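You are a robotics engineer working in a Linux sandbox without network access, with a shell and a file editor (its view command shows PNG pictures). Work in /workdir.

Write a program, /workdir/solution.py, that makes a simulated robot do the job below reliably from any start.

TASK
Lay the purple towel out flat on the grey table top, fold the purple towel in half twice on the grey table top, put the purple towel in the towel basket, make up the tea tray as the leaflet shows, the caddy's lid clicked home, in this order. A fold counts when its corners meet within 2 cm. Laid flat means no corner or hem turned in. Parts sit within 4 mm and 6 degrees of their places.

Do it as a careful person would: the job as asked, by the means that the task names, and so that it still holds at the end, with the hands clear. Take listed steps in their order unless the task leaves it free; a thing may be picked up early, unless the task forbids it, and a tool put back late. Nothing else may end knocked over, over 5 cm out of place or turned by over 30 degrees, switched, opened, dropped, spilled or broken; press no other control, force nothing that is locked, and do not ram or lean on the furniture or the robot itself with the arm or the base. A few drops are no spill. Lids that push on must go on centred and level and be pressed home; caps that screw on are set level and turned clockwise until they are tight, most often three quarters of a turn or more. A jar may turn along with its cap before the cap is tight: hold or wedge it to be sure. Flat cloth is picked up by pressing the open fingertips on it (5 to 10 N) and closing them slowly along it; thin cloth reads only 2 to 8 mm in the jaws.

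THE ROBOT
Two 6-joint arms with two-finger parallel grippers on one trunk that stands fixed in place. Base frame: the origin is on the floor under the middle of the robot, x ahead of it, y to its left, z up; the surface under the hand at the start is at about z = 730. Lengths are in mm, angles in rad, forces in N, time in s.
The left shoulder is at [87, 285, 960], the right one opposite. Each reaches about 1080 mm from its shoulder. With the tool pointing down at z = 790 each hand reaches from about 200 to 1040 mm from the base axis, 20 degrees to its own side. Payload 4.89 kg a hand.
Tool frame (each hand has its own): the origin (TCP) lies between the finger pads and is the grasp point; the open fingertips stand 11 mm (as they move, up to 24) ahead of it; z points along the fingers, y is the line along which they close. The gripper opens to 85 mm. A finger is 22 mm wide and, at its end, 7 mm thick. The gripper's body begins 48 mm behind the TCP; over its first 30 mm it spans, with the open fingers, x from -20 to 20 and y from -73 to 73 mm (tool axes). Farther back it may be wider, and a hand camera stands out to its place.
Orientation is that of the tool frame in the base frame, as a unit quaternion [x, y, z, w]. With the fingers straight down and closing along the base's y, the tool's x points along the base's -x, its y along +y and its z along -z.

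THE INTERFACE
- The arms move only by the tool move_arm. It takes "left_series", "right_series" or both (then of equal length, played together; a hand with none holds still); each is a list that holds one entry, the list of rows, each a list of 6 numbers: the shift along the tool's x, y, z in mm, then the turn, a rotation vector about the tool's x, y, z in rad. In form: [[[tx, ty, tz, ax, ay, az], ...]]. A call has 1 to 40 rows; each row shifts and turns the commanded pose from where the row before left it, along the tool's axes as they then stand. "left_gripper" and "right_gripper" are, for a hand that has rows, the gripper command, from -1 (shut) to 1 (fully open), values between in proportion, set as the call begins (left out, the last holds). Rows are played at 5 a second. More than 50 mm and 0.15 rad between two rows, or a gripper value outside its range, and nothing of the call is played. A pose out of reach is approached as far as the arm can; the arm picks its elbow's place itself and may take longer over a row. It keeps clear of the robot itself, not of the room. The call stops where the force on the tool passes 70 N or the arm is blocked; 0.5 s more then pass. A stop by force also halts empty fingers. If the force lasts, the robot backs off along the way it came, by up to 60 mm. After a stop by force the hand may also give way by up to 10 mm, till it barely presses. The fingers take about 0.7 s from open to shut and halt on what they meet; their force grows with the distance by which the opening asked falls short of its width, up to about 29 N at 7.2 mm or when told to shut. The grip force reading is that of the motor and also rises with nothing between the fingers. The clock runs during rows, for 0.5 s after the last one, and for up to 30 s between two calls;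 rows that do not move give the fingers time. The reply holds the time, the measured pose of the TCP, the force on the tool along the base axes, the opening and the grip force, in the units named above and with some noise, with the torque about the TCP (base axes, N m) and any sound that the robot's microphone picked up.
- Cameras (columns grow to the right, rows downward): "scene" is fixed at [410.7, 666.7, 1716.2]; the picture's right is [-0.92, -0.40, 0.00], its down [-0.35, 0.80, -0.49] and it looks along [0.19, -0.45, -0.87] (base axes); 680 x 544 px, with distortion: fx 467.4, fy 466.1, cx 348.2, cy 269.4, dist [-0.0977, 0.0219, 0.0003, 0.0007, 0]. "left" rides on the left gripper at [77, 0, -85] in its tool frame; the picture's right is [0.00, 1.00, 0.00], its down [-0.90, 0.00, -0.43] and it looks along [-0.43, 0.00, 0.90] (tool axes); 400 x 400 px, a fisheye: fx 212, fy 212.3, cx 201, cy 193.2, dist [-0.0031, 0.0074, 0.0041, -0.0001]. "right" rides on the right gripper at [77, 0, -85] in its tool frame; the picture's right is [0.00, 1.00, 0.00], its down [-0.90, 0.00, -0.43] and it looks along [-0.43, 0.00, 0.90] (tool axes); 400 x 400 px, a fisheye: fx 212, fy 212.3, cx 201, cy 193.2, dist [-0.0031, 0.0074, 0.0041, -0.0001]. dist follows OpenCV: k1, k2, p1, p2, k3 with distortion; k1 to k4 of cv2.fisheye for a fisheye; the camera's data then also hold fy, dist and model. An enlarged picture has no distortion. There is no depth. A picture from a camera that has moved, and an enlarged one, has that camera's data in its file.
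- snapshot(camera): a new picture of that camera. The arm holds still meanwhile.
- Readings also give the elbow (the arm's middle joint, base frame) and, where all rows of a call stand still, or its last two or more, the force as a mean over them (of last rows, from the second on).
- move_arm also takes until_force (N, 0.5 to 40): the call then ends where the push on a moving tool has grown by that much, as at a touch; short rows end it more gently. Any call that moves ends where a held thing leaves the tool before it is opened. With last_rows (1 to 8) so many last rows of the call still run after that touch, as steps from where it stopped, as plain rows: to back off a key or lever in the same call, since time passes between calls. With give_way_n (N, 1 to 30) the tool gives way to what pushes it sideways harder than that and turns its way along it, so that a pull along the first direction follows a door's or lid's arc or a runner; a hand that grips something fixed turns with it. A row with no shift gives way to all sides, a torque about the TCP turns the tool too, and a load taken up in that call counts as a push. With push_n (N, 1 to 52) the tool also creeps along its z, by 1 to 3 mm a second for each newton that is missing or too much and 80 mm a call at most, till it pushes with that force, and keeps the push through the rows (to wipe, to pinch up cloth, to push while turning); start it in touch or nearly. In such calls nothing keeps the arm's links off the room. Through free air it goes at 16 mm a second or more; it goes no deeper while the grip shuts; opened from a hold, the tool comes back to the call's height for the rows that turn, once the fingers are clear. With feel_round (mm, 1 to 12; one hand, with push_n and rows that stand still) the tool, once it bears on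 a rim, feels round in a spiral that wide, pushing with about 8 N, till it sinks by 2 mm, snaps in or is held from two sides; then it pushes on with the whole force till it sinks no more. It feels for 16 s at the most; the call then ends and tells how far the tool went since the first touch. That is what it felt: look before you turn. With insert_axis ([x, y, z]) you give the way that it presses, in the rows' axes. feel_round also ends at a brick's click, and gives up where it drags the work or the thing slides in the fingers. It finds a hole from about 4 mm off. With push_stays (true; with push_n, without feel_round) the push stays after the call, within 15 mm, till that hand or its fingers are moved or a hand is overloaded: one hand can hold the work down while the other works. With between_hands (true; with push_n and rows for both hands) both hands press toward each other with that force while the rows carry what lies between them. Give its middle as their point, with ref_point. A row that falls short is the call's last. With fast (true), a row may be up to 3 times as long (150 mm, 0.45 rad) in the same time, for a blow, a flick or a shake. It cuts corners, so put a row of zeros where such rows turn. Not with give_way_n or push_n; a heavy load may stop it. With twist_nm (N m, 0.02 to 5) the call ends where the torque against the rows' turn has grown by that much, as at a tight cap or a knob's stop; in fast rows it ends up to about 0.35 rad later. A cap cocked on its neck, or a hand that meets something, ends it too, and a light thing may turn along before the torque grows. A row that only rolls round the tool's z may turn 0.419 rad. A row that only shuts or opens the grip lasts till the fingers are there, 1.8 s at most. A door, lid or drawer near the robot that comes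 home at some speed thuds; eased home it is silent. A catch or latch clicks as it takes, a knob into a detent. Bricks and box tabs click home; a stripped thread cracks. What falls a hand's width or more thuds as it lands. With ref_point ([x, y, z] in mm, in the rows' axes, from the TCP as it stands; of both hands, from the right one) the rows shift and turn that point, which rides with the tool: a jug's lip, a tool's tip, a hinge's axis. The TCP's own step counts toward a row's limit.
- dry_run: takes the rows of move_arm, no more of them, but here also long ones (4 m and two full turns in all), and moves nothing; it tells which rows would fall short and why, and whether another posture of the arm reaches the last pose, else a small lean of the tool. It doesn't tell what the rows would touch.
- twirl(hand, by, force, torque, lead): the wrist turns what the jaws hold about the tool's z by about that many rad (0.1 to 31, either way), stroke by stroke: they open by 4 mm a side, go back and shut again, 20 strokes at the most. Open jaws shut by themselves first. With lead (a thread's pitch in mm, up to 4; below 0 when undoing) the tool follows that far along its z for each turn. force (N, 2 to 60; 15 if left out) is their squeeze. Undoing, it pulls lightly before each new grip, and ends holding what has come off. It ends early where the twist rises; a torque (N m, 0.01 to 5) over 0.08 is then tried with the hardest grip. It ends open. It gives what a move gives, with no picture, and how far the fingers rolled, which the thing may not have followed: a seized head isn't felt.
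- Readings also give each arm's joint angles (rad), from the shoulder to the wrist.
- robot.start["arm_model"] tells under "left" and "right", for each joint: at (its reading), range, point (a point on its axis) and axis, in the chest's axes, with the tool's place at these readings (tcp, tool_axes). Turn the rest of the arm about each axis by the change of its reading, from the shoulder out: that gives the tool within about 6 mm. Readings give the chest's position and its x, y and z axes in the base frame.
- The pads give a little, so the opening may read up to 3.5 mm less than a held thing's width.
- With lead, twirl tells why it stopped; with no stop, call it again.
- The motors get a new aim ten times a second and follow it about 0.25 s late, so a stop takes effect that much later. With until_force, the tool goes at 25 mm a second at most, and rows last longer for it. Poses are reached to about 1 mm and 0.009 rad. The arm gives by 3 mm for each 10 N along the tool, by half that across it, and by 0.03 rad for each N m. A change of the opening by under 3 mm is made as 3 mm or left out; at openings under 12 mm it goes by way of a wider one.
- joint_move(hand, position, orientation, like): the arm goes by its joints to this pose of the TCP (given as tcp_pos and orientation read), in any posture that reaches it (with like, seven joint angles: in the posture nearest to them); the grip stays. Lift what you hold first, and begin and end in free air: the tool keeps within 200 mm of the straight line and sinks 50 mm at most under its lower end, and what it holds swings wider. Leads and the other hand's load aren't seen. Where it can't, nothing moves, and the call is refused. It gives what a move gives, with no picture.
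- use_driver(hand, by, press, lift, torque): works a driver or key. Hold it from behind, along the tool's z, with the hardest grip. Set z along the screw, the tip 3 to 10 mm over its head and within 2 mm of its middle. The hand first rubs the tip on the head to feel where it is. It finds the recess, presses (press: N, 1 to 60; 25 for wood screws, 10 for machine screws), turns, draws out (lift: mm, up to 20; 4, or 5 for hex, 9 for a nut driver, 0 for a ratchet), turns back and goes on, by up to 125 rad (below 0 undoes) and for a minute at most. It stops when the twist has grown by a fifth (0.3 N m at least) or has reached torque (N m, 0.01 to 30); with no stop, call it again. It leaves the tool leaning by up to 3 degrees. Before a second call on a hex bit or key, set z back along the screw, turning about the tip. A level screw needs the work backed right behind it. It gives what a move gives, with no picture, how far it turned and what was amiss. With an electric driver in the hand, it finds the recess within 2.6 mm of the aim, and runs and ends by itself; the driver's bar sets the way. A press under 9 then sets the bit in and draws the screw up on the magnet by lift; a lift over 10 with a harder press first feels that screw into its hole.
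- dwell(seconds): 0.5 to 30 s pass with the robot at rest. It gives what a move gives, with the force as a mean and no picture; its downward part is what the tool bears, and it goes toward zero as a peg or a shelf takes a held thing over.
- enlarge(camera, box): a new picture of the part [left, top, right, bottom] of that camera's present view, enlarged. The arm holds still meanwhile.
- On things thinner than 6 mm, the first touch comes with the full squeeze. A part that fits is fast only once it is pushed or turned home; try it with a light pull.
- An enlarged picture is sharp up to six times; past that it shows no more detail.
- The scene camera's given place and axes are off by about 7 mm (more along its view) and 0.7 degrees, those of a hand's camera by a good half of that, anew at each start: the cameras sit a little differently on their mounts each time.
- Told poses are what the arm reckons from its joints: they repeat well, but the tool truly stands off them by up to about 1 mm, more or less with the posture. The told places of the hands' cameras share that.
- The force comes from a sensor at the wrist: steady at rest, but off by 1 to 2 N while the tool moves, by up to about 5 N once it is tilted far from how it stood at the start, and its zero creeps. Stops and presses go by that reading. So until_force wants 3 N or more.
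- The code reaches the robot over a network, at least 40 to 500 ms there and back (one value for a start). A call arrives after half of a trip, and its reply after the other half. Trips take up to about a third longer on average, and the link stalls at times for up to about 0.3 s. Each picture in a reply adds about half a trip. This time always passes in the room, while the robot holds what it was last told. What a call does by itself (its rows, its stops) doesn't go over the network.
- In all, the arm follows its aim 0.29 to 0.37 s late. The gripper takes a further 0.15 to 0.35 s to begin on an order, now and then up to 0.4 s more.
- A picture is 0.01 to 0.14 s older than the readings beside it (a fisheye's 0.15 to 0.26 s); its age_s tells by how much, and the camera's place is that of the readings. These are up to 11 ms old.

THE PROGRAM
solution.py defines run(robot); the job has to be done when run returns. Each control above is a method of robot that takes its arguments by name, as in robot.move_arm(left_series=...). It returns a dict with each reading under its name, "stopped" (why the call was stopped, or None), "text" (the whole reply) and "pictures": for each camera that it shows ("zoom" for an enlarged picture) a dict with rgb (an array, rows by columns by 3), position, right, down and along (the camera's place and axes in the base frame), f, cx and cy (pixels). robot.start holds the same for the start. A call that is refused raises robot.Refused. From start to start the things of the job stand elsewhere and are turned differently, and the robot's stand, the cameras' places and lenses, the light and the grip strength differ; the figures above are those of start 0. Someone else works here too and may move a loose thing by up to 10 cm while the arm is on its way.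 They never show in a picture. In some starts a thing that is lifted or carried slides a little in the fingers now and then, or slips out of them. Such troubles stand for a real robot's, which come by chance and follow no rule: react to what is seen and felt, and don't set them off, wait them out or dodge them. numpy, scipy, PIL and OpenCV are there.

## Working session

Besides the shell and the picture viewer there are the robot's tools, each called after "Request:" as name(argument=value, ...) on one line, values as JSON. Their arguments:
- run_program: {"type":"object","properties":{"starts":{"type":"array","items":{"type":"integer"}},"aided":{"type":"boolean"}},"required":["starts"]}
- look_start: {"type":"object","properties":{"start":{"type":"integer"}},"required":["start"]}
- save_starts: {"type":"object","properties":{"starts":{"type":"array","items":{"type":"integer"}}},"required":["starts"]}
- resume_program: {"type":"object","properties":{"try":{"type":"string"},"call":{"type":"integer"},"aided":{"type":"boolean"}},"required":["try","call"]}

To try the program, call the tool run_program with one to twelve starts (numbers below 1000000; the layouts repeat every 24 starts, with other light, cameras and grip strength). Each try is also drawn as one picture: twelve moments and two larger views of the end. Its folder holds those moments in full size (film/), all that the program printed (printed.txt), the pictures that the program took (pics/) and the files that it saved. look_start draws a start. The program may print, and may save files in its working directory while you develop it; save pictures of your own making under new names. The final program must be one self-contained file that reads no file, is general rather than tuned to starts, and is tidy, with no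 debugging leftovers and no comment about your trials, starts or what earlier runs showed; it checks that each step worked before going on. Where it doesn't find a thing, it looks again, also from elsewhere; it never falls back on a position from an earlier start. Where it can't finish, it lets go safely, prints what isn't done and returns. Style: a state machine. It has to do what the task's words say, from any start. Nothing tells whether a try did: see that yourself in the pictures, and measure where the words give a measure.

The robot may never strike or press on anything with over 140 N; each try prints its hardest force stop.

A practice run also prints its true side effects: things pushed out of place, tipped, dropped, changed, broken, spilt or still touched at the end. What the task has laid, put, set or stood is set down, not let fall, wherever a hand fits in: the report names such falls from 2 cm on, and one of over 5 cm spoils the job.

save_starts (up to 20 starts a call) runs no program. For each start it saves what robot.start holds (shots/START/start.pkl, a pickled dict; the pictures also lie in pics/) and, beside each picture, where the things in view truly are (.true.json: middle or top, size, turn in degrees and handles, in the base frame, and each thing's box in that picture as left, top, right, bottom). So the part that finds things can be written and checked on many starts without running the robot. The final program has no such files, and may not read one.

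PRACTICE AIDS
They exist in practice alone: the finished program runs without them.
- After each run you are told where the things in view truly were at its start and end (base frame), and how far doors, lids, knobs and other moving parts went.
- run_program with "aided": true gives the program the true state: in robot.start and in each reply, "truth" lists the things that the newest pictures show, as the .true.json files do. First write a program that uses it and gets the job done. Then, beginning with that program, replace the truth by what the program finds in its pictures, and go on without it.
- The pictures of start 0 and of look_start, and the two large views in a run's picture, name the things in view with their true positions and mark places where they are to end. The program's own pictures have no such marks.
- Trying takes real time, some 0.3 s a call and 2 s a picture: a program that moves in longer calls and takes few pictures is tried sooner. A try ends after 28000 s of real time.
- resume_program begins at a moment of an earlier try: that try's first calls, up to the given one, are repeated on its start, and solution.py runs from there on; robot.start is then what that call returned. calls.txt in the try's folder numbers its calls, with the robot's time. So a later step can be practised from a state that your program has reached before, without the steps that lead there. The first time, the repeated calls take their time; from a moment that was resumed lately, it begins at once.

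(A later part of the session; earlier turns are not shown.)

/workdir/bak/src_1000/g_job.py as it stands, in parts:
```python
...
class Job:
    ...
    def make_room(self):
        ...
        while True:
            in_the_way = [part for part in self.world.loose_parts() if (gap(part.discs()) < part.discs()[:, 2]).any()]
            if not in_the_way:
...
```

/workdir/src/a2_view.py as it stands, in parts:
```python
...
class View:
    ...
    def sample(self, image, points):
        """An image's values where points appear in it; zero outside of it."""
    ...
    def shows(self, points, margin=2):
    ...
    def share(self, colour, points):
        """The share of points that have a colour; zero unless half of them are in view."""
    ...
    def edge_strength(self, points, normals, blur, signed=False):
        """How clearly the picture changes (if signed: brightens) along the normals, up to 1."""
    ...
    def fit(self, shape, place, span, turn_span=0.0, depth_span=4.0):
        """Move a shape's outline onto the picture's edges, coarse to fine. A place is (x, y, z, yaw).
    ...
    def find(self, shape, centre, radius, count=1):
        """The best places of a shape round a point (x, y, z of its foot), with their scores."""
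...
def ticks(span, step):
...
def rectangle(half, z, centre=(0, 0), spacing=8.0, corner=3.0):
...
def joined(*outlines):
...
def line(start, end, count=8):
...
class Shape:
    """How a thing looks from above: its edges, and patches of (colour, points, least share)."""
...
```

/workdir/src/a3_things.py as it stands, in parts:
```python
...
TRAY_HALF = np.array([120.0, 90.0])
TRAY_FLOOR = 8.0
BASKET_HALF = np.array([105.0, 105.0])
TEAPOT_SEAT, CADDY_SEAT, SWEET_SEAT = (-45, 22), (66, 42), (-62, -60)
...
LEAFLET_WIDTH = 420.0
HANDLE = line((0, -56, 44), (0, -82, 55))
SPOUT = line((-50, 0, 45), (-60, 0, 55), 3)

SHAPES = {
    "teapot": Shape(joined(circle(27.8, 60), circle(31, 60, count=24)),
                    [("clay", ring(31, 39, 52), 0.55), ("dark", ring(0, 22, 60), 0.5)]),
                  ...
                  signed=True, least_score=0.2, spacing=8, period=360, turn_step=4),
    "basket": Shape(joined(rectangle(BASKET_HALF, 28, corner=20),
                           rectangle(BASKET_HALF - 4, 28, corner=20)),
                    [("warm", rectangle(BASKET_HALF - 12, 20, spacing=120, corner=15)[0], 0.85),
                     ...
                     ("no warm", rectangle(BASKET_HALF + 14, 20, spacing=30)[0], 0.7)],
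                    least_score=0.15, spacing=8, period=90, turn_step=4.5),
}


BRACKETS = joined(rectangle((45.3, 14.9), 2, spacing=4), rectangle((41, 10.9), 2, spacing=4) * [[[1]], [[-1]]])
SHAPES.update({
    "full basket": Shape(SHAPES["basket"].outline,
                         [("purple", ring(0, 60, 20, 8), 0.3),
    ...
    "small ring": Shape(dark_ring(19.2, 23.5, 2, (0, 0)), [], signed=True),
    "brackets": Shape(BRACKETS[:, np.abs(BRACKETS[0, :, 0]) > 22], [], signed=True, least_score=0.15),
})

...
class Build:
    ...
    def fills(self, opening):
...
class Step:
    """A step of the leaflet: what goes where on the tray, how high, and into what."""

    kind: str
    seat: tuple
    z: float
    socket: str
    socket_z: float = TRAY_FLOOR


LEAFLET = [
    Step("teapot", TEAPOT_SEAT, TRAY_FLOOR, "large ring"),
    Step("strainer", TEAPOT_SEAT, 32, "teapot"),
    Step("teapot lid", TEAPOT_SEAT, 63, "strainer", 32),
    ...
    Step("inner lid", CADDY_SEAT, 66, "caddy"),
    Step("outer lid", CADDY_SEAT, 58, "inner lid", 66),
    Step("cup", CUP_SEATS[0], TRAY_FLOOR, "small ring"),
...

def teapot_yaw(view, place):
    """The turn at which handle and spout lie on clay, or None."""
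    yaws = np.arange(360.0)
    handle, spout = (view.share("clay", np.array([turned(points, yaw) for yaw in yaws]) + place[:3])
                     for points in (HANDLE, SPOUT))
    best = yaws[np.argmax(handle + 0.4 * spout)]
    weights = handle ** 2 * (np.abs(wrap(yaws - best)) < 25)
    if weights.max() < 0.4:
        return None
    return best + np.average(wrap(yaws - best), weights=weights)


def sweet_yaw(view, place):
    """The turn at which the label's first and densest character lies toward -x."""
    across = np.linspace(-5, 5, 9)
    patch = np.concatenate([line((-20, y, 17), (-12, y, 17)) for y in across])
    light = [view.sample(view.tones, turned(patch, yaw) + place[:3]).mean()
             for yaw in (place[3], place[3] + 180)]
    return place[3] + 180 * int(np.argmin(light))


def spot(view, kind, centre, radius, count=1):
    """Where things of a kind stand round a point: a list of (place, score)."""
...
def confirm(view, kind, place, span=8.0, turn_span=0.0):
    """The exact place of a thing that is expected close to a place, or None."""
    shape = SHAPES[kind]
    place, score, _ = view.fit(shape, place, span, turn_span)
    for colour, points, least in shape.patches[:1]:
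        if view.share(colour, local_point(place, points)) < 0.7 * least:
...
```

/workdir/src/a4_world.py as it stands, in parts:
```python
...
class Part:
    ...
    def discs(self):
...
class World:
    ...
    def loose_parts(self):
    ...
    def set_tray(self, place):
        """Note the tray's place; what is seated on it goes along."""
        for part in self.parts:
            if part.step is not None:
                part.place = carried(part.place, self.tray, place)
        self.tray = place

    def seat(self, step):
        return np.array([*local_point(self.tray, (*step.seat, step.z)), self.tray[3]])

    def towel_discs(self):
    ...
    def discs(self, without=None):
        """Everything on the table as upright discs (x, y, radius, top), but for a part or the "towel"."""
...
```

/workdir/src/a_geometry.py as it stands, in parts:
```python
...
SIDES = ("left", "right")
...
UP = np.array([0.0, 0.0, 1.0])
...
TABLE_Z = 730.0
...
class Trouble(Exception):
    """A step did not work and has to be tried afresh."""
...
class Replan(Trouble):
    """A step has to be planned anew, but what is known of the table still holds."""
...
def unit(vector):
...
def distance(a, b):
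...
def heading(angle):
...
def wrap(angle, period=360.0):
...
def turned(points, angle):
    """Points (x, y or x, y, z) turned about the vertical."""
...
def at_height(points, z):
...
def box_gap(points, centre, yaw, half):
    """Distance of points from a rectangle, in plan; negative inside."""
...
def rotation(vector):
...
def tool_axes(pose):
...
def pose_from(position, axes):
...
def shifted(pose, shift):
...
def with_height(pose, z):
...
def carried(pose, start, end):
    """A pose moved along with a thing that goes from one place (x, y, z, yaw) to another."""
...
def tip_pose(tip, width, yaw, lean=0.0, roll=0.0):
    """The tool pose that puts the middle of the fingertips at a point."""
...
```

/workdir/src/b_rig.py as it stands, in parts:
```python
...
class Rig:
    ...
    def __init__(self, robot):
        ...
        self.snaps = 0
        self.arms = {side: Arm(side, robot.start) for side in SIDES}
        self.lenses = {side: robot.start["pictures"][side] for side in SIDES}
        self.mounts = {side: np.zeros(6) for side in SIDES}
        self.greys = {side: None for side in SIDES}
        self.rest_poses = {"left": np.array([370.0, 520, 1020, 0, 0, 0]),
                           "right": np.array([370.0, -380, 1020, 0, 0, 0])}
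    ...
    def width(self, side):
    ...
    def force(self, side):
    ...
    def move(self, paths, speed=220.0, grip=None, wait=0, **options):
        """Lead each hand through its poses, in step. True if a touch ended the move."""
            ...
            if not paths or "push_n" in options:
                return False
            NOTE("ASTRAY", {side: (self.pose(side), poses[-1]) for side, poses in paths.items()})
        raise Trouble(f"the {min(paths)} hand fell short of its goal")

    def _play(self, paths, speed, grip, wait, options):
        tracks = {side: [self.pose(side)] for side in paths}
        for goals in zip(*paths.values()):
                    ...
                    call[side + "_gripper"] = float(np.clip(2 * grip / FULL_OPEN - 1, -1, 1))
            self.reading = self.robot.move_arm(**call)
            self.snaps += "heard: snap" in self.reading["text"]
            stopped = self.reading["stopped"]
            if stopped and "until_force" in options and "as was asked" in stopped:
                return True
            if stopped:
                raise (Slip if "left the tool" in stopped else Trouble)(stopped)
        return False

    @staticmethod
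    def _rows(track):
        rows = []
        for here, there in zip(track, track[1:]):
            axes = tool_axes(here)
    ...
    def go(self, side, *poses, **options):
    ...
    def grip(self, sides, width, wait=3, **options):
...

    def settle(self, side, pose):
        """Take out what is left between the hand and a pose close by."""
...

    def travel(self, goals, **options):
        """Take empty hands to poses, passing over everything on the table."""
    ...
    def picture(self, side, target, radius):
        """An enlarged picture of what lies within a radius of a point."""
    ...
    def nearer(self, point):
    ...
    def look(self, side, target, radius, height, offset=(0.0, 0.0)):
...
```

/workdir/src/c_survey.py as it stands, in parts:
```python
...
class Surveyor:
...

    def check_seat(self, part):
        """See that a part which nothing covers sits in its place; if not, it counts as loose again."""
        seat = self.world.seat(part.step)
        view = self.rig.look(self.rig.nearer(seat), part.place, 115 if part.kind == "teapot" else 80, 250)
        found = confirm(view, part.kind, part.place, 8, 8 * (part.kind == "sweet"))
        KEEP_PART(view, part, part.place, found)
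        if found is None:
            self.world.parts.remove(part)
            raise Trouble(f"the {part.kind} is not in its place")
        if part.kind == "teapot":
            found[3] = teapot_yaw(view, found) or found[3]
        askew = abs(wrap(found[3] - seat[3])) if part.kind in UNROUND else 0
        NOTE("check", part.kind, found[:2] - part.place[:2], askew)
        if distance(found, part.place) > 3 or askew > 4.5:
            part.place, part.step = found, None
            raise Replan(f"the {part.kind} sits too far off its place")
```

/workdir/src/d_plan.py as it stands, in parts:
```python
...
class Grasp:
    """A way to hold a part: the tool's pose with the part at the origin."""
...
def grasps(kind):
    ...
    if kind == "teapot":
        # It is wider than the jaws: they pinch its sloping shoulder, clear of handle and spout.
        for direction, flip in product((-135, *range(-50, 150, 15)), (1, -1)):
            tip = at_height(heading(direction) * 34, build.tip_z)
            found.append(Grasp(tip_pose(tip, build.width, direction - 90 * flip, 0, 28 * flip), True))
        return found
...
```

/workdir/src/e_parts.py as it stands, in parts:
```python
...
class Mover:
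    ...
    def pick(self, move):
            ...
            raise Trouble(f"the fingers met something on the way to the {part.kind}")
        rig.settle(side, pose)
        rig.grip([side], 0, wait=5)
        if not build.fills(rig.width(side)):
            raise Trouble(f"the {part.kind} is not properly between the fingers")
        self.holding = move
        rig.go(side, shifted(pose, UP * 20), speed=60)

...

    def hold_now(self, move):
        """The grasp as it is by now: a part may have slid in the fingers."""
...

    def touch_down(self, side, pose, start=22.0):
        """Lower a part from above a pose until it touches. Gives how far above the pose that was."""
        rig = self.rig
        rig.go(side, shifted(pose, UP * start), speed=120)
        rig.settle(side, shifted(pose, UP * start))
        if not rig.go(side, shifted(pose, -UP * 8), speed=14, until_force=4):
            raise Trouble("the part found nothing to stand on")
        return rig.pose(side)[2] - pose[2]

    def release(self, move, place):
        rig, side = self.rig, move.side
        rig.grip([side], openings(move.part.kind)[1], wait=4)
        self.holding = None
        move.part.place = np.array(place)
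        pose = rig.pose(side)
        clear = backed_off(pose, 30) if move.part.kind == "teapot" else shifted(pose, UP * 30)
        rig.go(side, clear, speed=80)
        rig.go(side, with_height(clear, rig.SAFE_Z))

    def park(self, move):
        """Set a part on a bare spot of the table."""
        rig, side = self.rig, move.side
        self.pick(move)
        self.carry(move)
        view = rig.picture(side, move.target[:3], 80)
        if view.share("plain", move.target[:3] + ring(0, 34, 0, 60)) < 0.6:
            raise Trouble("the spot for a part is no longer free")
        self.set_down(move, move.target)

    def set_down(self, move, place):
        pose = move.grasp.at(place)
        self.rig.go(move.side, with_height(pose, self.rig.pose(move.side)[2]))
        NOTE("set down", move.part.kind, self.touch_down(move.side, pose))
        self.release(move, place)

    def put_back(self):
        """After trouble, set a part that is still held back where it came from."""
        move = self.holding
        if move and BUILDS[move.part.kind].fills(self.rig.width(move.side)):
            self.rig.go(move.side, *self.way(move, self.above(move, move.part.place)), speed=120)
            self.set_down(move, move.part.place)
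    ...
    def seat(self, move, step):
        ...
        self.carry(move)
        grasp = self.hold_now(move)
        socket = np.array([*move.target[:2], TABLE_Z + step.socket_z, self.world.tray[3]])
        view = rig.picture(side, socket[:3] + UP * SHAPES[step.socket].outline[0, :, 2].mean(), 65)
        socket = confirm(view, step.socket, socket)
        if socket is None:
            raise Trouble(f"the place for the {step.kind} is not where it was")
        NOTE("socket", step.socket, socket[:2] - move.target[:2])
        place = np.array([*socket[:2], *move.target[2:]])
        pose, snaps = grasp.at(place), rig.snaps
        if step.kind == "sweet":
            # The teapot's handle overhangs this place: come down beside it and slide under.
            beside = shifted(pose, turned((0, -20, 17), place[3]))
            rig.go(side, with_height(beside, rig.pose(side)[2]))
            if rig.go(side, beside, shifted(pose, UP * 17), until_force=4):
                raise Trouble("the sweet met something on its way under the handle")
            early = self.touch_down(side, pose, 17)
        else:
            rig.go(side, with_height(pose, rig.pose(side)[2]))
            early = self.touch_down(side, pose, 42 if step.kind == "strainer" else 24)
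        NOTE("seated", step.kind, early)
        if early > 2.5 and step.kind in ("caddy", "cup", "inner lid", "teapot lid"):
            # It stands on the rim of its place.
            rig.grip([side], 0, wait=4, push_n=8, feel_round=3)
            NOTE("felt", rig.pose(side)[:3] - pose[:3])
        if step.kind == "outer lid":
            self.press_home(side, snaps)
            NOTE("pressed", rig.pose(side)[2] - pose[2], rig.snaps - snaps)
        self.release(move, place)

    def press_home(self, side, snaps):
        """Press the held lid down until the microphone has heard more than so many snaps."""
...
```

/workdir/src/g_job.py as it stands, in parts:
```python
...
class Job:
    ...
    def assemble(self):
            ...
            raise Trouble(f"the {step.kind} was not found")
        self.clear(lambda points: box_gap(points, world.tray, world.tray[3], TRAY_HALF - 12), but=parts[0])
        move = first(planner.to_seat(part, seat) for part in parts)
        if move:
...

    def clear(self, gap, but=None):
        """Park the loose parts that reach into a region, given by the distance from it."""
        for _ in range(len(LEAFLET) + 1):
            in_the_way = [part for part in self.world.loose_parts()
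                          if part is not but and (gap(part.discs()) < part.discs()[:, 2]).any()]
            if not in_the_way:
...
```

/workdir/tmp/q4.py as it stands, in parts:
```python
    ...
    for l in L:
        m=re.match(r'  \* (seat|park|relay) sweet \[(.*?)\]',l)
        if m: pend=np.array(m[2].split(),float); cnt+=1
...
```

```bash
cd /workdir && cp -r src bak/src_1630 && python3 - <<'EOF'
import re
def sub(f,a,b,n=1):
    s=open(f).read(); assert s.count(a)>=1,(f,a); open(f,'w').write(s.replace(a,b) if n==0 else s.replace(a,b,n))
def between(f,a,b,new):
    s=open(f).read(); i=s.index(a); j=s.index(b,i); open(f,'w').write(s[:i]+new+s[j:])
T='src/a3_things.py'
sub(T,'''HANDLE = line((0, -56, 44), (0, -82, 55))
SPOUT = line((-50, 0, 45), (-60, 0, 55), 3)
''','''HANDLE_SIDES = np.array([line((9 * side, -56, 44), (11.5 * side, -77, 53), 10) for side in (-1, 1)])
BRACKETS = joined(rectangle((45.3, 14.9), 2, spacing=4), rectangle((41, 10.9), 2, spacing=4) * [[[1]], [[-1]]])
''')
sub(T,'''                    least_score=0.15, spacing=8, period=90, turn_step=4.5),
}


BRACKETS = joined(rectangle((45.3, 14.9), 2, spacing=4), rectangle((41, 10.9), 2, spacing=4) * [[[1]], [[-1]]])
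SHAPES.update({
    "full basket": Shape(SHAPES["basket"].outline,''','''                    least_score=0.15, spacing=8, period=90, turn_step=4.5),
    "full basket": Shape(BASKET_RIM,''')
sub(T,'''    "basket": Shape(joined(rectangle(BASKET_HALF, 28, corner=20),
                           rectangle(BASKET_HALF - 4, 28, corner=20)),''','''    "basket": Shape(BASKET_RIM,''')
sub(T,'''
SHAPES = {''','''BASKET_RIM = joined(rectangle(BASKET_HALF, 28, corner=20), rectangle(BASKET_HALF - 4, 28, corner=20))

SHAPES = {''')
sub(T,'''signed=True, least_score=0.15),
})''','''signed=True, least_score=0.15),
}''')
between(T,'def teapot_yaw','def spot(','''def teapot_yaw(view, place):
    """The turn at which the handle's two sides lie on edges with clay between them, or None."""
    yaws = np.arange(0, 360, 0.5)
    sides = np.array([turned(HANDLE_SIDES, yaw) for yaw in yaws]) + place[:3]
    normals = at_height(heading(yaws), 0.0)[:, None, None]
    edges = np.sqrt(view.edge_strength(sides, normals, 1.2).mean(-1).prod(-1))
    scores = edges * view.share("clay", sides.mean(1))
    return yaws[scores.argmax()] if scores.max() > 0.35 else None


def sweet_yaw(view, place):
    """The turn at which the label's first and densest character lies toward -x."""
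    patch = at_height(np.stack(np.meshgrid(np.linspace(-20, -12, 17), ticks(7, 0.5)), -1), 17)
    inks = []
    for yaw in (place[3], place[3] + 180):
        light = view.sample(view.tones.mean(-1), turned(patch, yaw) + place[:3])
        ink = light.max(0) - light
        inks.append(ink.mean() / np.sqrt(ink.max() + 1e-6))
    return place[3] + 180 * int(np.argmax(inks))


''')
sub(T,'''    place, score, _ = view.fit(shape, place, span, turn_span)
''','''    place, score = view.fit(shape, place, span, turn_span, 4.0 * (kind != "brackets"))[:2]
''')
sub(T,'''    socket_z: float = TRAY_FLOOR
''','''    socket_z: float = TRAY_FLOOR
    slack: float = 2.8
''')
sub(T,'''    """A step of the leaflet: what goes where on the tray, how high, and into what."""''','''    """A step of the leaflet: what goes where on the tray, how high, and into what.

    A part that touches higher above its place than the slack stands on the socket's rim.
    """''')
sub(T,'Step("strainer", TEAPOT_SEAT, 32, "teapot"),','Step("strainer", TEAPOT_SEAT, 32, "teapot", slack=7),')
sub(T,'Step("outer lid", CADDY_SEAT, 58, "inner lid", 66),','Step("outer lid", CADDY_SEAT, 58, "inner lid", 66, slack=7),')

W='src/a4_world.py'
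sub(W,'''        for part in self.parts:
            if part.step is not None:
                part.place = carried(part.place, self.tray, place)
        self.tray = place
''','''        self.tray = place
        for part in self.parts:
            if part.step is not None:
                part.place = self.seat(part.step)
''')

R='src/b_rig.py'
sub(R,'''                            for side in SIDES}

    def pose''','''                            for side in SIDES}
        # Rows start from the commanded pose, which the measured one misses by a little.
        self.aims = {side: self.pose(side) for side in SIDES}

    def pose''')
sub(R,"tracks = {side: [self.pose(side)] for side in paths}","tracks = {side: [self.aims[side]] for side in paths}")
between(R,'''            self.reading = self.robot.move_arm(**call)''','''        return False

    @staticmethod''','''            self.reading = self.robot.move_arm(**call)
            self.snaps += "heard: snap" in self.reading["text"]
            stopped = self.reading["stopped"]
            for side, track in tracks.items():
                aim, pose = track[min(first + 40, len(track) - 1)], self.pose(side)
                astray = np.linalg.norm(pose - aim) > 4 or stopped or "push_n" in options
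                self.aims[side] = pose if astray else aim
            if stopped and ("feel_round" in options and "it sank" in stopped
                            or "until_force" in options and "as was asked" in stopped):
                return True
            if stopped:
                raise (Slip if "left the tool" in stopped else Trouble)(stopped)
''')
between(R,'    def settle(','    def travel(','')

S='src/c_survey.py'
s=open(S).read(); i=s.index('    def check_seat(')
open(S,'w').write(s[:i]+'''    def check_seat(self, part):
        """See that a part which nothing covers sits in its place; if not, it counts as loose again."""
        rig, world = self.rig, self.world
        side = rig.nearer(world.tray)
        tray = confirm(rig.look(side, (world.tray + part.place) / 2, 200, 300), "tray", world.tray, 12, 3)
        if tray is None:
            raise Trouble("the tray is not where it was")
        world.set_tray(tray)
        seat = part.place
        view = rig.picture(side, seat[:3] + UP * 25, 115 if part.kind == "teapot" else 70)
        found = confirm(view, part.kind, seat, 8, 8 * (part.kind == "sweet"))
        KEEP_PART(view, part, seat, found)
        if found is None:
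            world.parts.remove(part)
            raise Trouble(f"the {part.kind} is not in its place")
        if part.kind == "teapot":
            found[3] = teapot_yaw(view, found) or found[3]
        askew = abs(wrap(found[3] - seat[3]))
        NOTE("check", part.kind, found[:2] - seat[:2], askew)
        if distance(found, seat) > (2.6 if part.step.z == TRAY_FLOOR else 3.2) or askew > 4.5:
            part.place, part.step = found, None
            raise Replan(f"the {part.kind} sits too far off its place")


''')

P='src/e_parts.py'
sub(P,'''        rig.settle(side, pose)
        rig.grip([side], 0, wait=5)
        if not build.fills(rig.width(side)):
            raise Trouble(f"the {part.kind} is not properly between the fingers")
        self.holding = move
''','''        # The fingers centre the part between them; in the other directions it stays as they meet it.
        miss, closing = rig.pose(side)[:3] - pose[:3], tool_axes(pose)[:, 1]
        pose = shifted(pose, miss - closing * (miss @ closing))
        rig.grip([side], 0, wait=5)
        if not build.fills(rig.width(side)):
            raise Trouble(f"the {part.kind} is not properly between the fingers")
        move.grasp = Grasp(carried(pose, part.place, np.zeros(4)), move.grasp.steady)
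        self.holding = move
''')
between(P,'    def hold_now(','    def release(','''    def touch_down(self, side, pose, start=22.0):
        """Lower a part from above a pose until it touches. Gives how far above the pose that was."""
        rig = self.rig
        rig.go(side, shifted(pose, UP * start), speed=120)
        heights = [*np.arange(start - 4, 8, -4), *np.arange(7.5, -12, -1.5)]
        if not rig.go(side, *[shifted(pose, UP * height) for height in heights], until_force=4):
            raise Trouble("the part found nothing to stand on")
        return rig.pose(side)[2] - pose[2]

    def tip_in(self, side, pose, foot):
        """Put the far edge of the teapot's foot into its ring first, so that the ring guides it."""
        rig, far = self.rig, at_height(unit(foot[:2] - pose[:2]), 0.0)
        edge = foot + far * 28
        turn = rotation(np.cross(UP, far) * np.radians(7))
        tipped = pose_from(edge + turn @ (pose[:3] - edge), turn @ tool_axes(pose))
        early = self.touch_down(side, shifted(tipped, -far * 3), 24)
        lift = UP * (early + 0.8)
        rig.go(side, shifted(tipped, far + lift), shifted(pose, far + lift), speed=10)
        NOTE("tipped", early, rig.force(side))
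        if not rig.go(side, shifted(pose, far * 0.3 + lift), shifted(pose, far * 0.3 - UP * 8), speed=7, until_force=4):
            raise Trouble("the part found nothing to stand on")
        return rig.pose(side)[2] - pose[2]

    def lower_into(self, move, step, place, start):
        """Lower the held part into its socket; while it meets the rim, try again a little aside."""
        rig, side = self.rig, move.side
        pose = move.grasp.at(place)
        if step.kind == "teapot" and TUNE("tip", True):
            early = self.tip_in(side, pose, place[:3])
        else:
            early = self.touch_down(side, pose, start)
        NOTE("seated", step.kind, early)
        for angle, radius in ((0, 1.2), (180, 1.2), (90, 1.2), (270, 1.2), (45, 2), (225, 2), (135, 2), (315, 2)):
            if early < step.slack:
                break
            rig.go(side, shifted(rig.pose(side), UP * 4), speed=40)
            early = self.touch_down(side, shifted(pose, at_height(heading(pose[3] + angle) * radius, 0.0)), early + 4)
            NOTE("pecked", angle, radius, early)
        return early < step.slack

''')
between(P,'''        grasp = self.hold_now(move)''','    def press_home(','''        socket = np.array([*move.target[:2], TABLE_Z + step.socket_z, self.world.tray[3]])
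        view = rig.picture(side, socket[:3] + UP * SHAPES[step.socket].outline[0, :, 2].mean(), 65)
        socket = confirm(view, step.socket, socket, 5)
        if socket is None:
            raise Trouble(f"the place for the {step.kind} is not where it was")
        NOTE("socket", step.socket, socket[:2] - move.target[:2])
        place = np.array([*socket[:2], *move.target[2:]])
        pose, snaps = move.grasp.at(place), rig.snaps
        way_in = [with_height(pose, rig.pose(side)[2])]
        if step.kind == "sweet":
            # The teapot's handle overhangs this place: come down beside it and slide under.
            beside = shifted(pose, turned((0, -20, 17), place[3]))
            way_in = [with_height(beside, rig.pose(side)[2]), beside, shifted(pose, UP * 17)]
        rig.go(side, way_in[0])
        if way_in[1:] and rig.go(side, *way_in[1:], until_force=4):
            raise Trouble("the sweet met something on its way under the handle")
        if not self.lower_into(move, step, place, {"strainer": 42, "sweet": 17}.get(step.kind, 24)):
            rig.go(side, *way_in[::-1], speed=60)
            self.put_back()
            raise Replan(f"the {step.kind} does not go into its place")
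        if step.kind == "outer lid":
            self.press_home(side, snaps)
            NOTE("pressed", rig.pose(side)[2] - pose[2], rig.snaps - snaps)
        self.release(move, place)

''')
J='src/g_job.py'
sub(J,'''        self.clear(lambda points: box_gap(points, world.tray, world.tray[3], TRAY_HALF - 12), but=parts[0])
''','''        self.clear(lambda points: box_gap(points, world.tray, world.tray[3], TRAY_HALF - 12))
''')
sub(J,'def clear(self, gap, but=None):','def clear(self, gap):')
sub(J,'''            in_the_way = [part for part in self.world.loose_parts()
                          if part is not but and (gap(part.discs()) < part.discs()[:, 2]).any()]''','''            in_the_way = [part for part in self.world.loose_parts() if (gap(part.discs()) < part.discs()[:, 2]).any()]''')
D='src/d_plan.py'
sub(D,"found.append(Grasp(tip_pose(tip, build.width, direction - 90 * flip, 0, 28 * flip), True))","""found.append(Grasp(tip_pose(tip, build.width, direction - 90 * flip, 0, 28 * flip), True,
                               15 * abs(heading(direction + 5)[0])))""")
sub(D,"        # It is wider than the jaws: they pinch its sloping shoulder, clear of handle and spout.\n","        # It is wider than the jaws: they pinch its sloping shoulder, best opposite to the handle.\n")
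EOF
grep -n "settle\|HANDLE\b\|SPOUT" src/*.py; cat exp/asm.py; cat > tmp/q6.py <<'EOF'
from lp import *
from pp import parts, viewof
D=[d for r in R48 for d in parts(r,'teapot') if d['true'] is not None and d['found'] is not None]
print(np.array([wrap((teapot_yaw(viewof(d),d['found']) or np.nan)-d['true'][3]) for d in D]))
for r in R48:
    w=state_at(r,60)[0]; p=[p for k,p,i in w['parts'] if k=='teapot'][0]; o=[]
    for n in range(9,30):
        try: v=pic(r,n)
        except Exception: continue
        if v.shows(p[:3]+UP*60,10):
            f=v.find(SHAPES['teapot'],p,16)
            if f: y=teapot_yaw(v,f[0][0]); o.append(None if y is None else round(wrap(y-p[3]),1))
    m=[l for l in lines(r) if '* seat teapot [' in l][0]; n=[int(re.match(r'   #(\d+)',l)[1]) for l in lines(r)[lines(r).index(m):][:5] if 'enlarge' in l][0]
    p=np.array(re.search(r'\[(.*?)\]',m)[1].split(),float); v=pic(r,n); f=spot(v,'teapot',p,16)
    print(r,o,'hover',f and wrap(f[0][0][3]-p[3]).round(1))
S=pickle.load(open('sw.pkl','rb')); print([int(wrap(sweet_yaw(pic(r,n),p)-p[3])!=0) for r,n,p,k in S])
EOF
./mk.sh exp/full.py; cd tmp; python3 q6.py
```

```text
def R2(a): a=np.radians(a); return np.array([[np.cos(a),-np.sin(a)],[np.sin(a),np.cos(a)]])
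def tr(b,name,near=None):
    r=b.r.snapshot(camera='left'); L=[t for t in r['truth'] if t['name']==name]
    if not L: r=b.r.snapshot(camera='right'); L=[t for t in r['truth'] if t['name']==name]
    if not L: print('not seen',name); return None
    if near is not None: L.sort(key=lambda t:np.hypot(*(np.array(t['centre'][:2])-near[:2])))
    t=L[0]; print('   TRUE',name,t['centre'],'yaw',t['yaw'],'tilt',t['tilt'],t['foot_top_z']); return t
def pick(b,h,xy,ztip,w,yaw,wo=None,Z=900,lean=0):
    R=tool(yaw,lean); wo=wo or min(85,w+18)
    tip=np.array([xy[0],xy[1],ztip]); P=tip-R[:,2]*ahead(w)
    b.go(h,[P[0],P[1],Z],R,grip=wo,quiet=True)
    b.go(h,P+[0,0,15],R,quiet=True); b.go(h,P,R,step=8,hold=1,quiet=True)
    r=b.go(h,grip=0,hold=4)
    r=b.go(h,[P[0],P[1],Z],R,hold=3)
    print('   moment',r[h+'_moment'])
    return P
def profile(b,h,yaw):
    o='right' if h=='left' else 'left'; sg=1 if h=='left' else -1
    b.path({h:[([650,100*sg,920],tool(yaw))]},quiet=True)
    R=Rz(np.radians(90*sg))@tool(0,70)
    b.cam_to(o,[650,-130*sg,890],R,hold=2,quiet=True,grip=85)
    p=b.snap(o); b.zoom_at(o,p,[650,100*sg,880],75)
[ 0.  -1.  -1.5  0.5  0.  -0.5  0.  -0.5  0.   0.  -0.5  0.   0.   0.   0.   1.   0.5 -0.5  0.5  0.  -0.5 -0.5 -1.   0.  -0.5 -0.5 -0.5 -0.5  0.  -0.5  0.  -0.5  0.   0.  -0.5 -0.5  0.   0.  -0.5
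 -0.5  0.  -0.5 -0.5 -0.5  0.  -0.5  0.  -0.5 -0.5  0.  -0.5  0.  -0.5  0.  -0.5 -1.  -0.5  0.   0.  -1. ]
048_start78 [np.float64(0.1), np.float64(-0.9)] hover -0.4
048_start81 [np.float64(1.3), np.float64(-0.7)] hover 0.3
048_start82 [np.float64(0.1)] hover 0.0
048_start83 [np.float64(1.7), np.float64(-0.3)] hover 0.7
048_start84 [np.float64(0.6), np.float64(0.1)] hover 0.1
048_start85 [np.float64(-0.0), np.float64(1.5)] hover 0.7
048_start86 [np.float64(0.3), np.float64(-1.2)] hover -0.3
048_start87 [np.float64(0.4), None] hover -1.0
048_start89 [np.float64(-0.2), np.float64(0.8)] hover 0.3
048_start90 [np.float64(-2.0), np.float64(-1.5)] hover -1.3
048_start91 [np.float64(0.1), np.float64(-0.9)] hover 0.0
048_start92 [np.float64(0.1)] hover -0.4
[1, 1, 1, 1, 1, 1, 1, 1, 1, 1, 1, 0, 0, 0, 0, 0, 0, 0, 0, 0, 0, 0, 1, 0, 1, 1, 0, 1, 0, 0, 0, 0, 0, 0, 0, 1, 1, 1, 1, 1, 1, 1, 1, 1, 1, 1, 1, 1, 0, 1, 1, 0, 1, 0, 0, 0, 0, 0, 0, 0, 0, 1, 1, 1, 1, 1]
```

```bash
cd /workdir && for s in 78 82 85 90 84 86; do echo "--- $s"; awk '/^=== spread/{c++} c==1' runs/048_start$s/log.txt | grep -v enlarge | awk 'NR>=10 && NR<=21' | cut -c1-175 | sed 's/; the commanded.*//; s/ j-\?[0-9]* / /'; done
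```

```text
--- 78
   #153 314.9 l [768.4, 28.3, 759.2, -36.7, -0.1, -0.1] F[-0.8, -3.6, 7.8] w12.0 g2.7 {'push_n': 7}  
   #153 314.9 r [639.5, -139.4, 759.7, -44.5, 0.0, 0.3] F[1.0, 1.7, 7.1] w12.5 g4.8 {'push_n': 7}  
   #154 321.0 l [768.6, 28.3, 759.1, -36.7, -0.3, 0.1] F[-1.5, -1.6, 7.2] w4.0 g4.5 {'push_n': 7}  
   #154 321.0 r [639.1, -139.3, 759.8, -44.5, 0.2, 0.1] F[0.3, 0.1, 7.5] w6.7 g12.1 {'push_n': 7}  
   #155 322.9 l [768.2, 29.3, 795.6, -36.7, -0.4, 0.1] F[-0.6, -1.0, 0.0] w1.6 g28.4   
   #155 322.9 r [638.3, -140.0, 796.0, -44.5, 0.1, -0.2] F[-0.6, 0.2, -0.5] w6.7 g11.2   
   #156 326.3 l [662.3, 52.5, 1119.3, 0.2, 0.3, -0.1] F[-0.5, -1.4, 0.2] w0.0 g23.2  stopped in row 13 (left hand): the held thing left the tool
   #156 326.3 r [664.1, -162.8, 1119.9, -0.2, -0.0, 0.3] F[-0.7, 0.0, 0.2] w6.1 g9.0  stopped in row 13 (left hand): the held thing left the tool
  * TROUBLE spread stopped in row 13 (left hand): the held thing left the tool
=== recover call 156 real 943
   #157 329.8 l [400.5, 113.1, 950.2, 0.2, 0.0, 0.0] F[-0.4, -0.7, 1.2] w0.0 g22.9   
   #157 329.8 r [401.2, -105.7, 949.9, 0.2, -0.1, -0.2] F[-0.4, -0.3, -0.2] w6.1 g9.5   
--- 82
   #127 282.2 l [788.8, 189.0, 757.0, -20.2, 0.3, -0.3] F[-0.2, -1.7, 6.9] w11.2 g1.0 {'push_n': 7}  
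   #127 282.2 r [698.7, -10.6, 761.4, -25.0, -0.1, 0.7] F[1.4, 1.6, 6.5] w10.8 g1.8 {'push_n': 7}  
   #128 286.2 l [789.0, 188.9, 756.8, -20.3, 0.2, -0.1] F[-1.9, 0.1, 8.2] w5.1 g23.2 {'push_n': 7}  
   #128 286.2 r [698.3, -10.7, 761.1, -25.0, 0.2, 0.3] F[1.2, 2.0, 6.2] w2.5 g23.1 {'push_n': 7}  
   #129 287.7 l [788.6, 189.5, 792.9, -20.3, 0.1, -0.1] F[-0.3, -0.1, 0.3] w4.8 g22.7   
   #129 287.7 r [698.3, -10.9, 797.6, -25.0, 0.2, 0.0] F[0.3, 0.2, 0.0] w2.5 g23.3   
   #130 290.6 l [720.3, 197.1, 1058.2, -3.8, -0.5, -0.0] F[0.3, 0.2, -0.5] w4.8 g23.0  stopped in row 11 (right hand): the held thing left the tool
   #130 290.6 r [702.4, -20.8, 1059.0, -4.9, 0.2, 0.2] F[0.6, 0.2, -0.1] w0.0 g18.6  stopped in row 11 (right hand): the held thing left the tool
  * TROUBLE spread stopped in row 11 (right hand): the held thing left the tool
=== recover call 130 real 885
   #131 293.6 l [493.6, 135.8, 949.6, 0.1, 0.0, 0.0] F[0.6, 0.3, 0.1] w4.8 g22.5   
   #131 293.6 r [493.8, -82.6, 950.8, 0.0, -0.2, 0.0] F[0.1, 0.6, 0.2] w0.0 g18.4   
--- 85
   #146 325.8 l [770.5, 128.4, 758.0, -42.6, 0.1, -0.3] F[0.6, -1.4, 6.0] w10.8 g1.0 {'push_n': 7}  
   #146 325.8 r [661.4, -54.4, 760.0, -46.8, 0.0, 0.5] F[-0.2, 0.2, 7.3] w12.1 g3.7 {'push_n': 7}  
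   #147 332.1 l [770.5, 128.3, 757.8, -42.7, 0.1, 0.0] F[0.7, -1.2, 7.0] w4.7 g26.9 {'push_n': 7}  
   #147 332.1 r [660.8, -54.9, 759.7, -46.9, 0.1, 0.7] F[-0.8, -0.2, 5.6] w7.8 g14.2 {'push_n': 7}  
   #148 333.5 l [769.9, 129.4, 793.6, -42.7, -0.2, -0.1] F[-0.2, -0.1, -0.3] w4.7 g26.7   
   #148 333.5 r [660.8, -54.3, 797.0, -46.9, 0.0, 0.3] F[-0.3, 0.7, 0.0] w7.8 g12.9   
   #149 337.0 l [674.3, 144.8, 1119.6, 0.1, 0.2, -0.0] F[-0.1, -0.2, -0.5] w4.7 g26.1   
   #149 337.0 r [675.2, -69.0, 1118.6, 0.0, -0.1, -0.2] F[-0.1, 0.7, -0.5] w7.1 g13.2   
   #150 338.6 l [674.7, 153.5, 1120.2, -0.1, 0.2, -0.2] F[-0.4, -3.1, -0.5] w4.7 g26.9 {'until_force': 5} stopped in row 1 (left hand): the force on the tool changed by as
   #150 338.6 r [675.4, -79.3, 1121.4, 0.0, 0.1, 0.2] F[0.1, 3.2, 0.6] w7.8 g13.3 {'until_force': 5} stopped in row 1 (left hand): the force on the tool changed by as much
   #151 342.0 l [453.9, 156.1, 950.1, 0.2, -0.2, 0.1] F[-0.2, -0.8, 0.1] w4.7 g26.6   
   #151 342.0 r [453.9, -68.4, 948.5, 0.0, 0.0, -0.1] F[-0.5, 0.6, 0.4] w7.1 g13.3   
--- 90
   #137 278.0 l [740.8, 85.9, 759.8, -27.0, 0.4, -0.3] F[-1.0, -1.7, 6.9] w11.0 g1.1 {'push_n': 7}  
   #137 278.0 r [630.6, -91.6, 758.9, -39.5, 0.1, 0.5] F[0.4, 0.6, 7.3] w9.9 g4.5 {'push_n': 7}  
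   #138 280.3 l [740.7, 85.6, 759.4, -27.1, 0.1, 0.0] F[-1.6, -3.0, 8.3] w3.4 g25.0 {'push_n': 7}  
   #138 280.3 r [630.4, -91.5, 759.0, -39.5, -0.1, 0.3] F[0.9, 1.1, 6.7] w6.8 g17.4 {'push_n': 7}  
   #139 281.5 l [740.8, 86.3, 796.1, -27.1, 0.1, 0.2] F[0.0, -0.3, -0.2] w3.0 g24.6   
   #139 281.5 r [629.9, -91.8, 795.2, -39.5, -0.1, -0.0] F[0.1, -0.2, 0.3] w6.5 g16.6   
   #140 284.8 l [645.5, 103.7, 1119.3, 0.2, -0.0, -0.3] F[0.2, 0.1, -0.4] w3.0 g25.0   
   #140 284.8 r [643.8, -107.7, 1120.0, -0.2, 0.5, -0.2] F[0.2, 0.0, 0.3] w6.1 g15.8   
   #141 286.1 l [645.3, 108.9, 1119.5, 0.0, 0.0, -0.5] F[-0.3, -3.7, 0.1] w3.0 g24.9 {'until_force': 5} stopped in row 1 (left hand): the force on the tool changed by as m
   #141 286.1 r [644.9, -112.9, 1121.1, 0.2, 0.0, 0.6] F[0.2, 3.0, 0.5] w6.5 g15.3 {'until_force': 5} stopped in row 1 (left hand): the force on the tool changed by as muc
   #142 289.6 l [396.2, 95.2, 949.6, -0.1, -0.0, 0.2] F[0.6, -0.5, 0.1] w3.0 g25.1   
   #142 289.6 r [396.2, -119.7, 949.0, -0.0, -0.1, -0.3] F[-0.2, -0.5, 0.8] w6.1 g15.6   
--- 84
   #138 291.1 l [700.3, 129.1, 756.9, -19.2, 0.3, -0.3] F[-0.1, -1.8, 7.1] w11.3 g1.3 {'push_n': 7}  
   #138 291.1 r [643.2, -84.0, 759.8, -25.9, 0.2, 0.7] F[0.0, 1.1, 7.6] w12.8 g2.6 {'push_n': 7}  
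   #139 297.2 l [700.5, 129.0, 756.8, -19.2, 0.3, -0.2] F[-0.4, -1.0, 7.0] w4.9 g32.7 {'push_n': 7}  
   #139 297.2 r [643.0, -84.7, 759.9, -25.9, -0.1, 0.4] F[1.1, 1.3, 6.8] w7.2 g11.5 {'push_n': 7}  
   #140 298.5 l [700.5, 129.4, 793.0, -19.2, 0.0, -0.1] F[0.1, -1.2, 0.1] w4.3 g33.2   
   #140 298.5 r [642.8, -84.8, 796.6, -25.9, -0.1, 0.2] F[0.0, 0.1, 0.1] w6.7 g9.9   
   #141 301.6 l [630.9, 133.4, 1119.9, -0.2, -0.0, 0.3] F[0.7, -0.2, -0.3] w4.3 g32.7   
   #141 301.6 r [630.8, -87.9, 1120.4, 0.0, 0.0, -0.3] F[-0.3, 0.4, -0.4] w6.4 g9.7   
   #142 302.9 l [631.4, 145.2, 1120.2, -0.0, 0.3, -0.3] F[0.4, -4.1, 0.6] w4.3 g32.4 {'until_force': 5}  
   #142 302.9 r [631.3, -100.4, 1120.4, -0.0, 0.1, 0.3] F[-0.3, 3.2, 0.0] w6.7 g9.8 {'until_force': 5}  
   #143 306.2 l [448.3, 54.4, 951.3, -0.1, -0.3, -0.1] F[0.1, -4.7, 0.8] w4.3 g32.8   
   #143 306.2 r [447.5, -192.4, 949.7, 0.0, 0.1, 0.1] F[0.0, 4.1, 0.3] w6.7 g10.3   
--- 86
   #168 368.9 l [786.7, 106.2, 757.4, -37.3, 0.4, -0.2] F[-0.3, -1.3, 6.3] w11.5 g1.7 {'push_n': 7}  
   #168 368.9 r [674.1, -80.4, 759.6, -31.4, 0.3, 0.3] F[1.1, 0.2, 8.0] w11.5 g2.6 {'push_n': 7}  
   #169 370.9 l [786.7, 106.3, 757.4, -37.3, 0.5, -0.2] F[-0.3, -0.9, 6.6] w5.3 g16.1 {'push_n': 7}  
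   #169 370.9 r [673.6, -81.0, 759.6, -31.4, -0.0, 0.5] F[0.6, 0.1, 6.4] w6.0 g16.3 {'push_n': 7}  
   #170 373.0 l [786.2, 107.0, 793.3, -37.4, 0.4, -0.1] F[0.2, 0.5, -1.0] w5.3 g16.1   
   #170 373.0 r [673.4, -81.0, 795.8, -31.3, -0.1, 0.4] F[-0.4, 0.2, 0.3] w4.3 g25.9   
   #171 376.6 l [690.3, 121.2, 1120.1, 0.1, -0.1, 0.1] F[-0.1, 0.8, -1.0] w5.3 g14.9   
   #171 376.6 r [689.2, -95.3, 1119.8, -0.3, 0.2, -0.5] F[-0.1, -0.1, 0.1] w4.1 g26.0   
   #172 378.3 l [689.3, 132.0, 1120.0, -0.1, -0.1, -0.1] F[0.1, -2.4, -1.3] w5.3 g15.7 {'until_force': 5} stopped in row 1 (left hand): the force on the tool changed by as
   #172 378.3 r [689.2, -106.1, 1120.5, 0.1, 0.1, 0.3] F[0.0, 3.4, 0.0] w4.3 g25.7 {'until_force': 5} stopped in row 1 (left hand): the force on the tool changed by as muc
   #173 382.0 l [449.9, 154.8, 949.9, -0.0, -0.1, 0.1] F[-0.1, 0.3, -1.1] w5.3 g14.8   
   #173 382.0 r [448.3, -75.7, 950.3, -0.0, -0.1, -0.3] F[-0.3, 0.6, 0.6] w4.1 g25.7   
```

```bash
cd /workdir && for s in 85 90; do echo "--- $s"; awk '/^=== spread/{c++} c==1' runs/048_start$s/log.txt | grep -v enlarge | awk 'NR>=22 && NR<=31' | cut -c1-175 | sed 's/; the commanded.*//; s/ j-\?[0-9]* / /'; done; for s in 78 81 82 83 84 85 86 87 89 90 91 92; do echo -n "$s: "; grep -E "^TOWEL|TROUBLE (spread|fold|stow|turn)" runs/048_start$s/log.txt | sed -E 's/TOWEL folds ([0-9]) (ok|BAD) spread ([0-9]+).*\] ([0-9.]+) .*/\1\2(\3,\4)/; s/.*TROUBLE ([a-z_]+) .*/!\1/' | tr '\n' ' '; echo; done; cat tmp/tw.py
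```

```text
--- 85
   #152 346.6 l [799.2, 157.2, 761.1, -44.6, 0.0, -0.1] F[-0.1, -0.7, 1.0] w4.7 g27.0   
   #152 346.6 r [799.2, -65.7, 762.1, 45.4, -0.1, -0.2] F[-0.8, -0.1, 4.2] w7.1 g12.7   
   #153 348.1 l [798.9, 157.1, 758.5, -45.0, 0.1, -0.1] F[0.0, 0.1, 3.9] w4.7 g26.6 {'push_n': 6}  
   #153 348.1 r [799.5, -65.7, 761.7, 45.4, -0.1, -0.2] F[-1.8, 0.0, 5.5] w7.1 g12.6 {'push_n': 6}  
   #154 349.7 l [804.4, 162.4, 758.0, -45.0, 0.1, -0.2] F[-1.0, -1.0, 3.1] w22.0 g1.1 {'push_n': 6}  
   #154 349.7 r [804.6, -70.9, 760.9, 45.4, -0.0, -0.1] F[-1.5, 1.4, 4.6] w22.9 g1.0 {'push_n': 6}  
   #155 351.4 l [813.4, 171.2, 755.4, -45.1, -0.1, 0.1] F[-0.7, -1.4, 3.2] w45.9 g1.3 {'push_n': 6}  
   #155 351.4 r [813.5, -79.0, 758.2, 45.0, -0.2, 0.1] F[-2.1, 0.5, 4.3] w45.9 g1.0 {'push_n': 6}  
   #156 352.8 l [813.3, 171.2, 755.4, -45.1, -0.1, 0.1] F[-1.1, -1.4, 3.3] w45.9 g0.9   
   #156 352.8 r [813.4, -79.0, 758.2, 45.0, -0.2, 0.1] F[-1.8, 0.5, 4.4] w45.9 g1.5   
--- 90
   #143 293.9 l [741.3, 95.9, 761.2, -44.4, 0.3, -0.0] F[0.1, -0.4, 2.8] w3.0 g25.2   
   #143 293.9 r [741.8, -119.3, 762.6, 45.0, -0.2, -0.3] F[-0.1, -0.2, 3.3] w6.1 g15.0   
   #144 295.1 l [741.4, 96.0, 760.5, -44.8, 0.2, 0.1] F[-0.2, 0.0, 4.8] w3.0 g24.7 {'push_n': 6}  
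   #144 295.1 r [742.0, -119.4, 762.1, 45.0, -0.2, -0.4] F[-0.2, -0.4, 4.6] w6.1 g15.7 {'push_n': 6}  
   #145 296.6 l [746.1, 101.4, 758.7, -44.8, 0.0, -0.1] F[-0.8, 0.1, 5.2] w22.4 g0.2 {'push_n': 6}  
   #145 296.6 r [747.3, -124.9, 760.2, 45.0, -0.2, -0.3] F[-0.6, 0.1, 1.0] w22.4 g0.3 {'push_n': 6}  
   #146 298.1 l [755.3, 110.2, 756.4, -44.8, 0.1, -0.2] F[-0.6, -0.9, 3.3] w46.7 g0.8 {'push_n': 6}  
   #146 298.1 r [755.4, -133.8, 756.2, 45.0, -0.2, -0.2] F[-0.4, 0.3, 2.5] w46.4 g0.8 {'push_n': 6}  
   #147 299.4 l [755.4, 110.2, 756.4, -44.8, 0.1, -0.2] F[-0.9, -0.7, 3.7] w46.7 g1.1   
   #147 299.4 r [755.4, -133.7, 756.2, 45.0, -0.2, -0.2] F[-0.5, 0.1, 2.7] w46.4 g0.7   
78: 0BAD(266,0.31) !spread 0BAD(376,0.4) 0BAD(262,0.55) 0BAD(304,0.57) 
81: 0BAD(273,0.34) 0ok(441,0.99) 1ok(326,0.52) 2ok(17,0.26) 2ok(17,0.27) 2ok(15,0.26) 
82: 0BAD(274,0.34) !spread 0BAD(296,0.3) 0BAD(287,0.35) 0BAD(357,0.38) 
83: 0BAD(261,0.3) 0BAD(433,0.89) 0ok(439,0.96) 1ok(321,0.5) 2ok(18,0.26) 2ok(16,0.26) 2ok(19,0.26) 
84: 0BAD(276,0.34) 0ok(439,0.97) 1ok(321,0.51) 2ok(20,0.27) 2ok(20,0.27) 2ok(24,0.26) 
85: 0BAD(268,0.33) 0BAD(429,0.92) 0BAD(429,0.92) !spread 0BAD(393,0.34) 
86: 0BAD(273,0.34) 0ok(441,0.99) 1ok(325,0.51) 2ok(23,0.27) 2ok(25,0.27) 2ok(27,0.26) 
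87: 0BAD(273,0.34) 0ok(441,0.97) 1ok(323,0.52) 2ok(17,0.27) 2ok(17,0.27) 2ok(14,0.26) 
89: 0BAD(276,0.35) 0ok(444,1.0) 1ok(330,0.52) 2ok(20,0.26) 2ok(20,0.27) 2ok(21,0.26) 
90: 0BAD(264,0.3) 0BAD(432,0.93) !spread 0ok(448,0.99) 1ok(327,0.52) 2ok(15,0.27) 2ok(14,0.27) 2ok(30,0.27) 
91: 0BAD(276,0.37) 0ok(441,1.0) 1BAD(329,0.51) 0BAD(337,0.51) 0BAD(440,0.96) 
92: 0BAD(274,0.33) 0ok(445,1.0) 1ok(322,0.51) 2ok(21,0.27) 2ok(21,0.27) 2BAD(34,0.25) 
from ds import *
from solution import *
def plan(f,size=300,half=200,z=740):
    d=load(f); v=View(d['picture']); v.position,v.axes=d['position'],d['axes']; o=d['outline']; c=(o.min(0)+o.max(0))/2
    a=np.linspace(half,-half,size); P=at_height(np.stack(np.meshgrid(a,a,indexing='ij'),-1)+c,float(z))
    return np.clip(v.sample(v.rgb,P)*150/np.exp(d['grey'][1]),0,255).astype(np.uint8)
if __name__=='__main__':
    first,size=int(sys.argv[1]),int(sys.argv[2]); rs=sys.argv[3:]; out=[]; n=max(len(glob.glob(r+'/towel*.pkl')) for r in rs); idx=range(first,n+1)
    for r in rs:
        for i in idx:
            f=f'{r}/towel{i}.pkl'; im=plan(f,size) if os.path.exists(f) else np.zeros((size,size,3),np.uint8)
            cv2.putText(im,r.split('start')[-1]+':'+str(i),(2,12),0,0.4,(0,0,0)); out.append(im)
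    per=max(1,1500//(size*len(idx))); sheet(out,len(idx)*min(per,len(rs)))
```

```bash
cd /workdir && python3 tmp/tw.py 1 250 runs/048_start78 runs/048_start82 runs/048_start85 runs/048_start90 runs/048_start91
```

```text
(no output)
```

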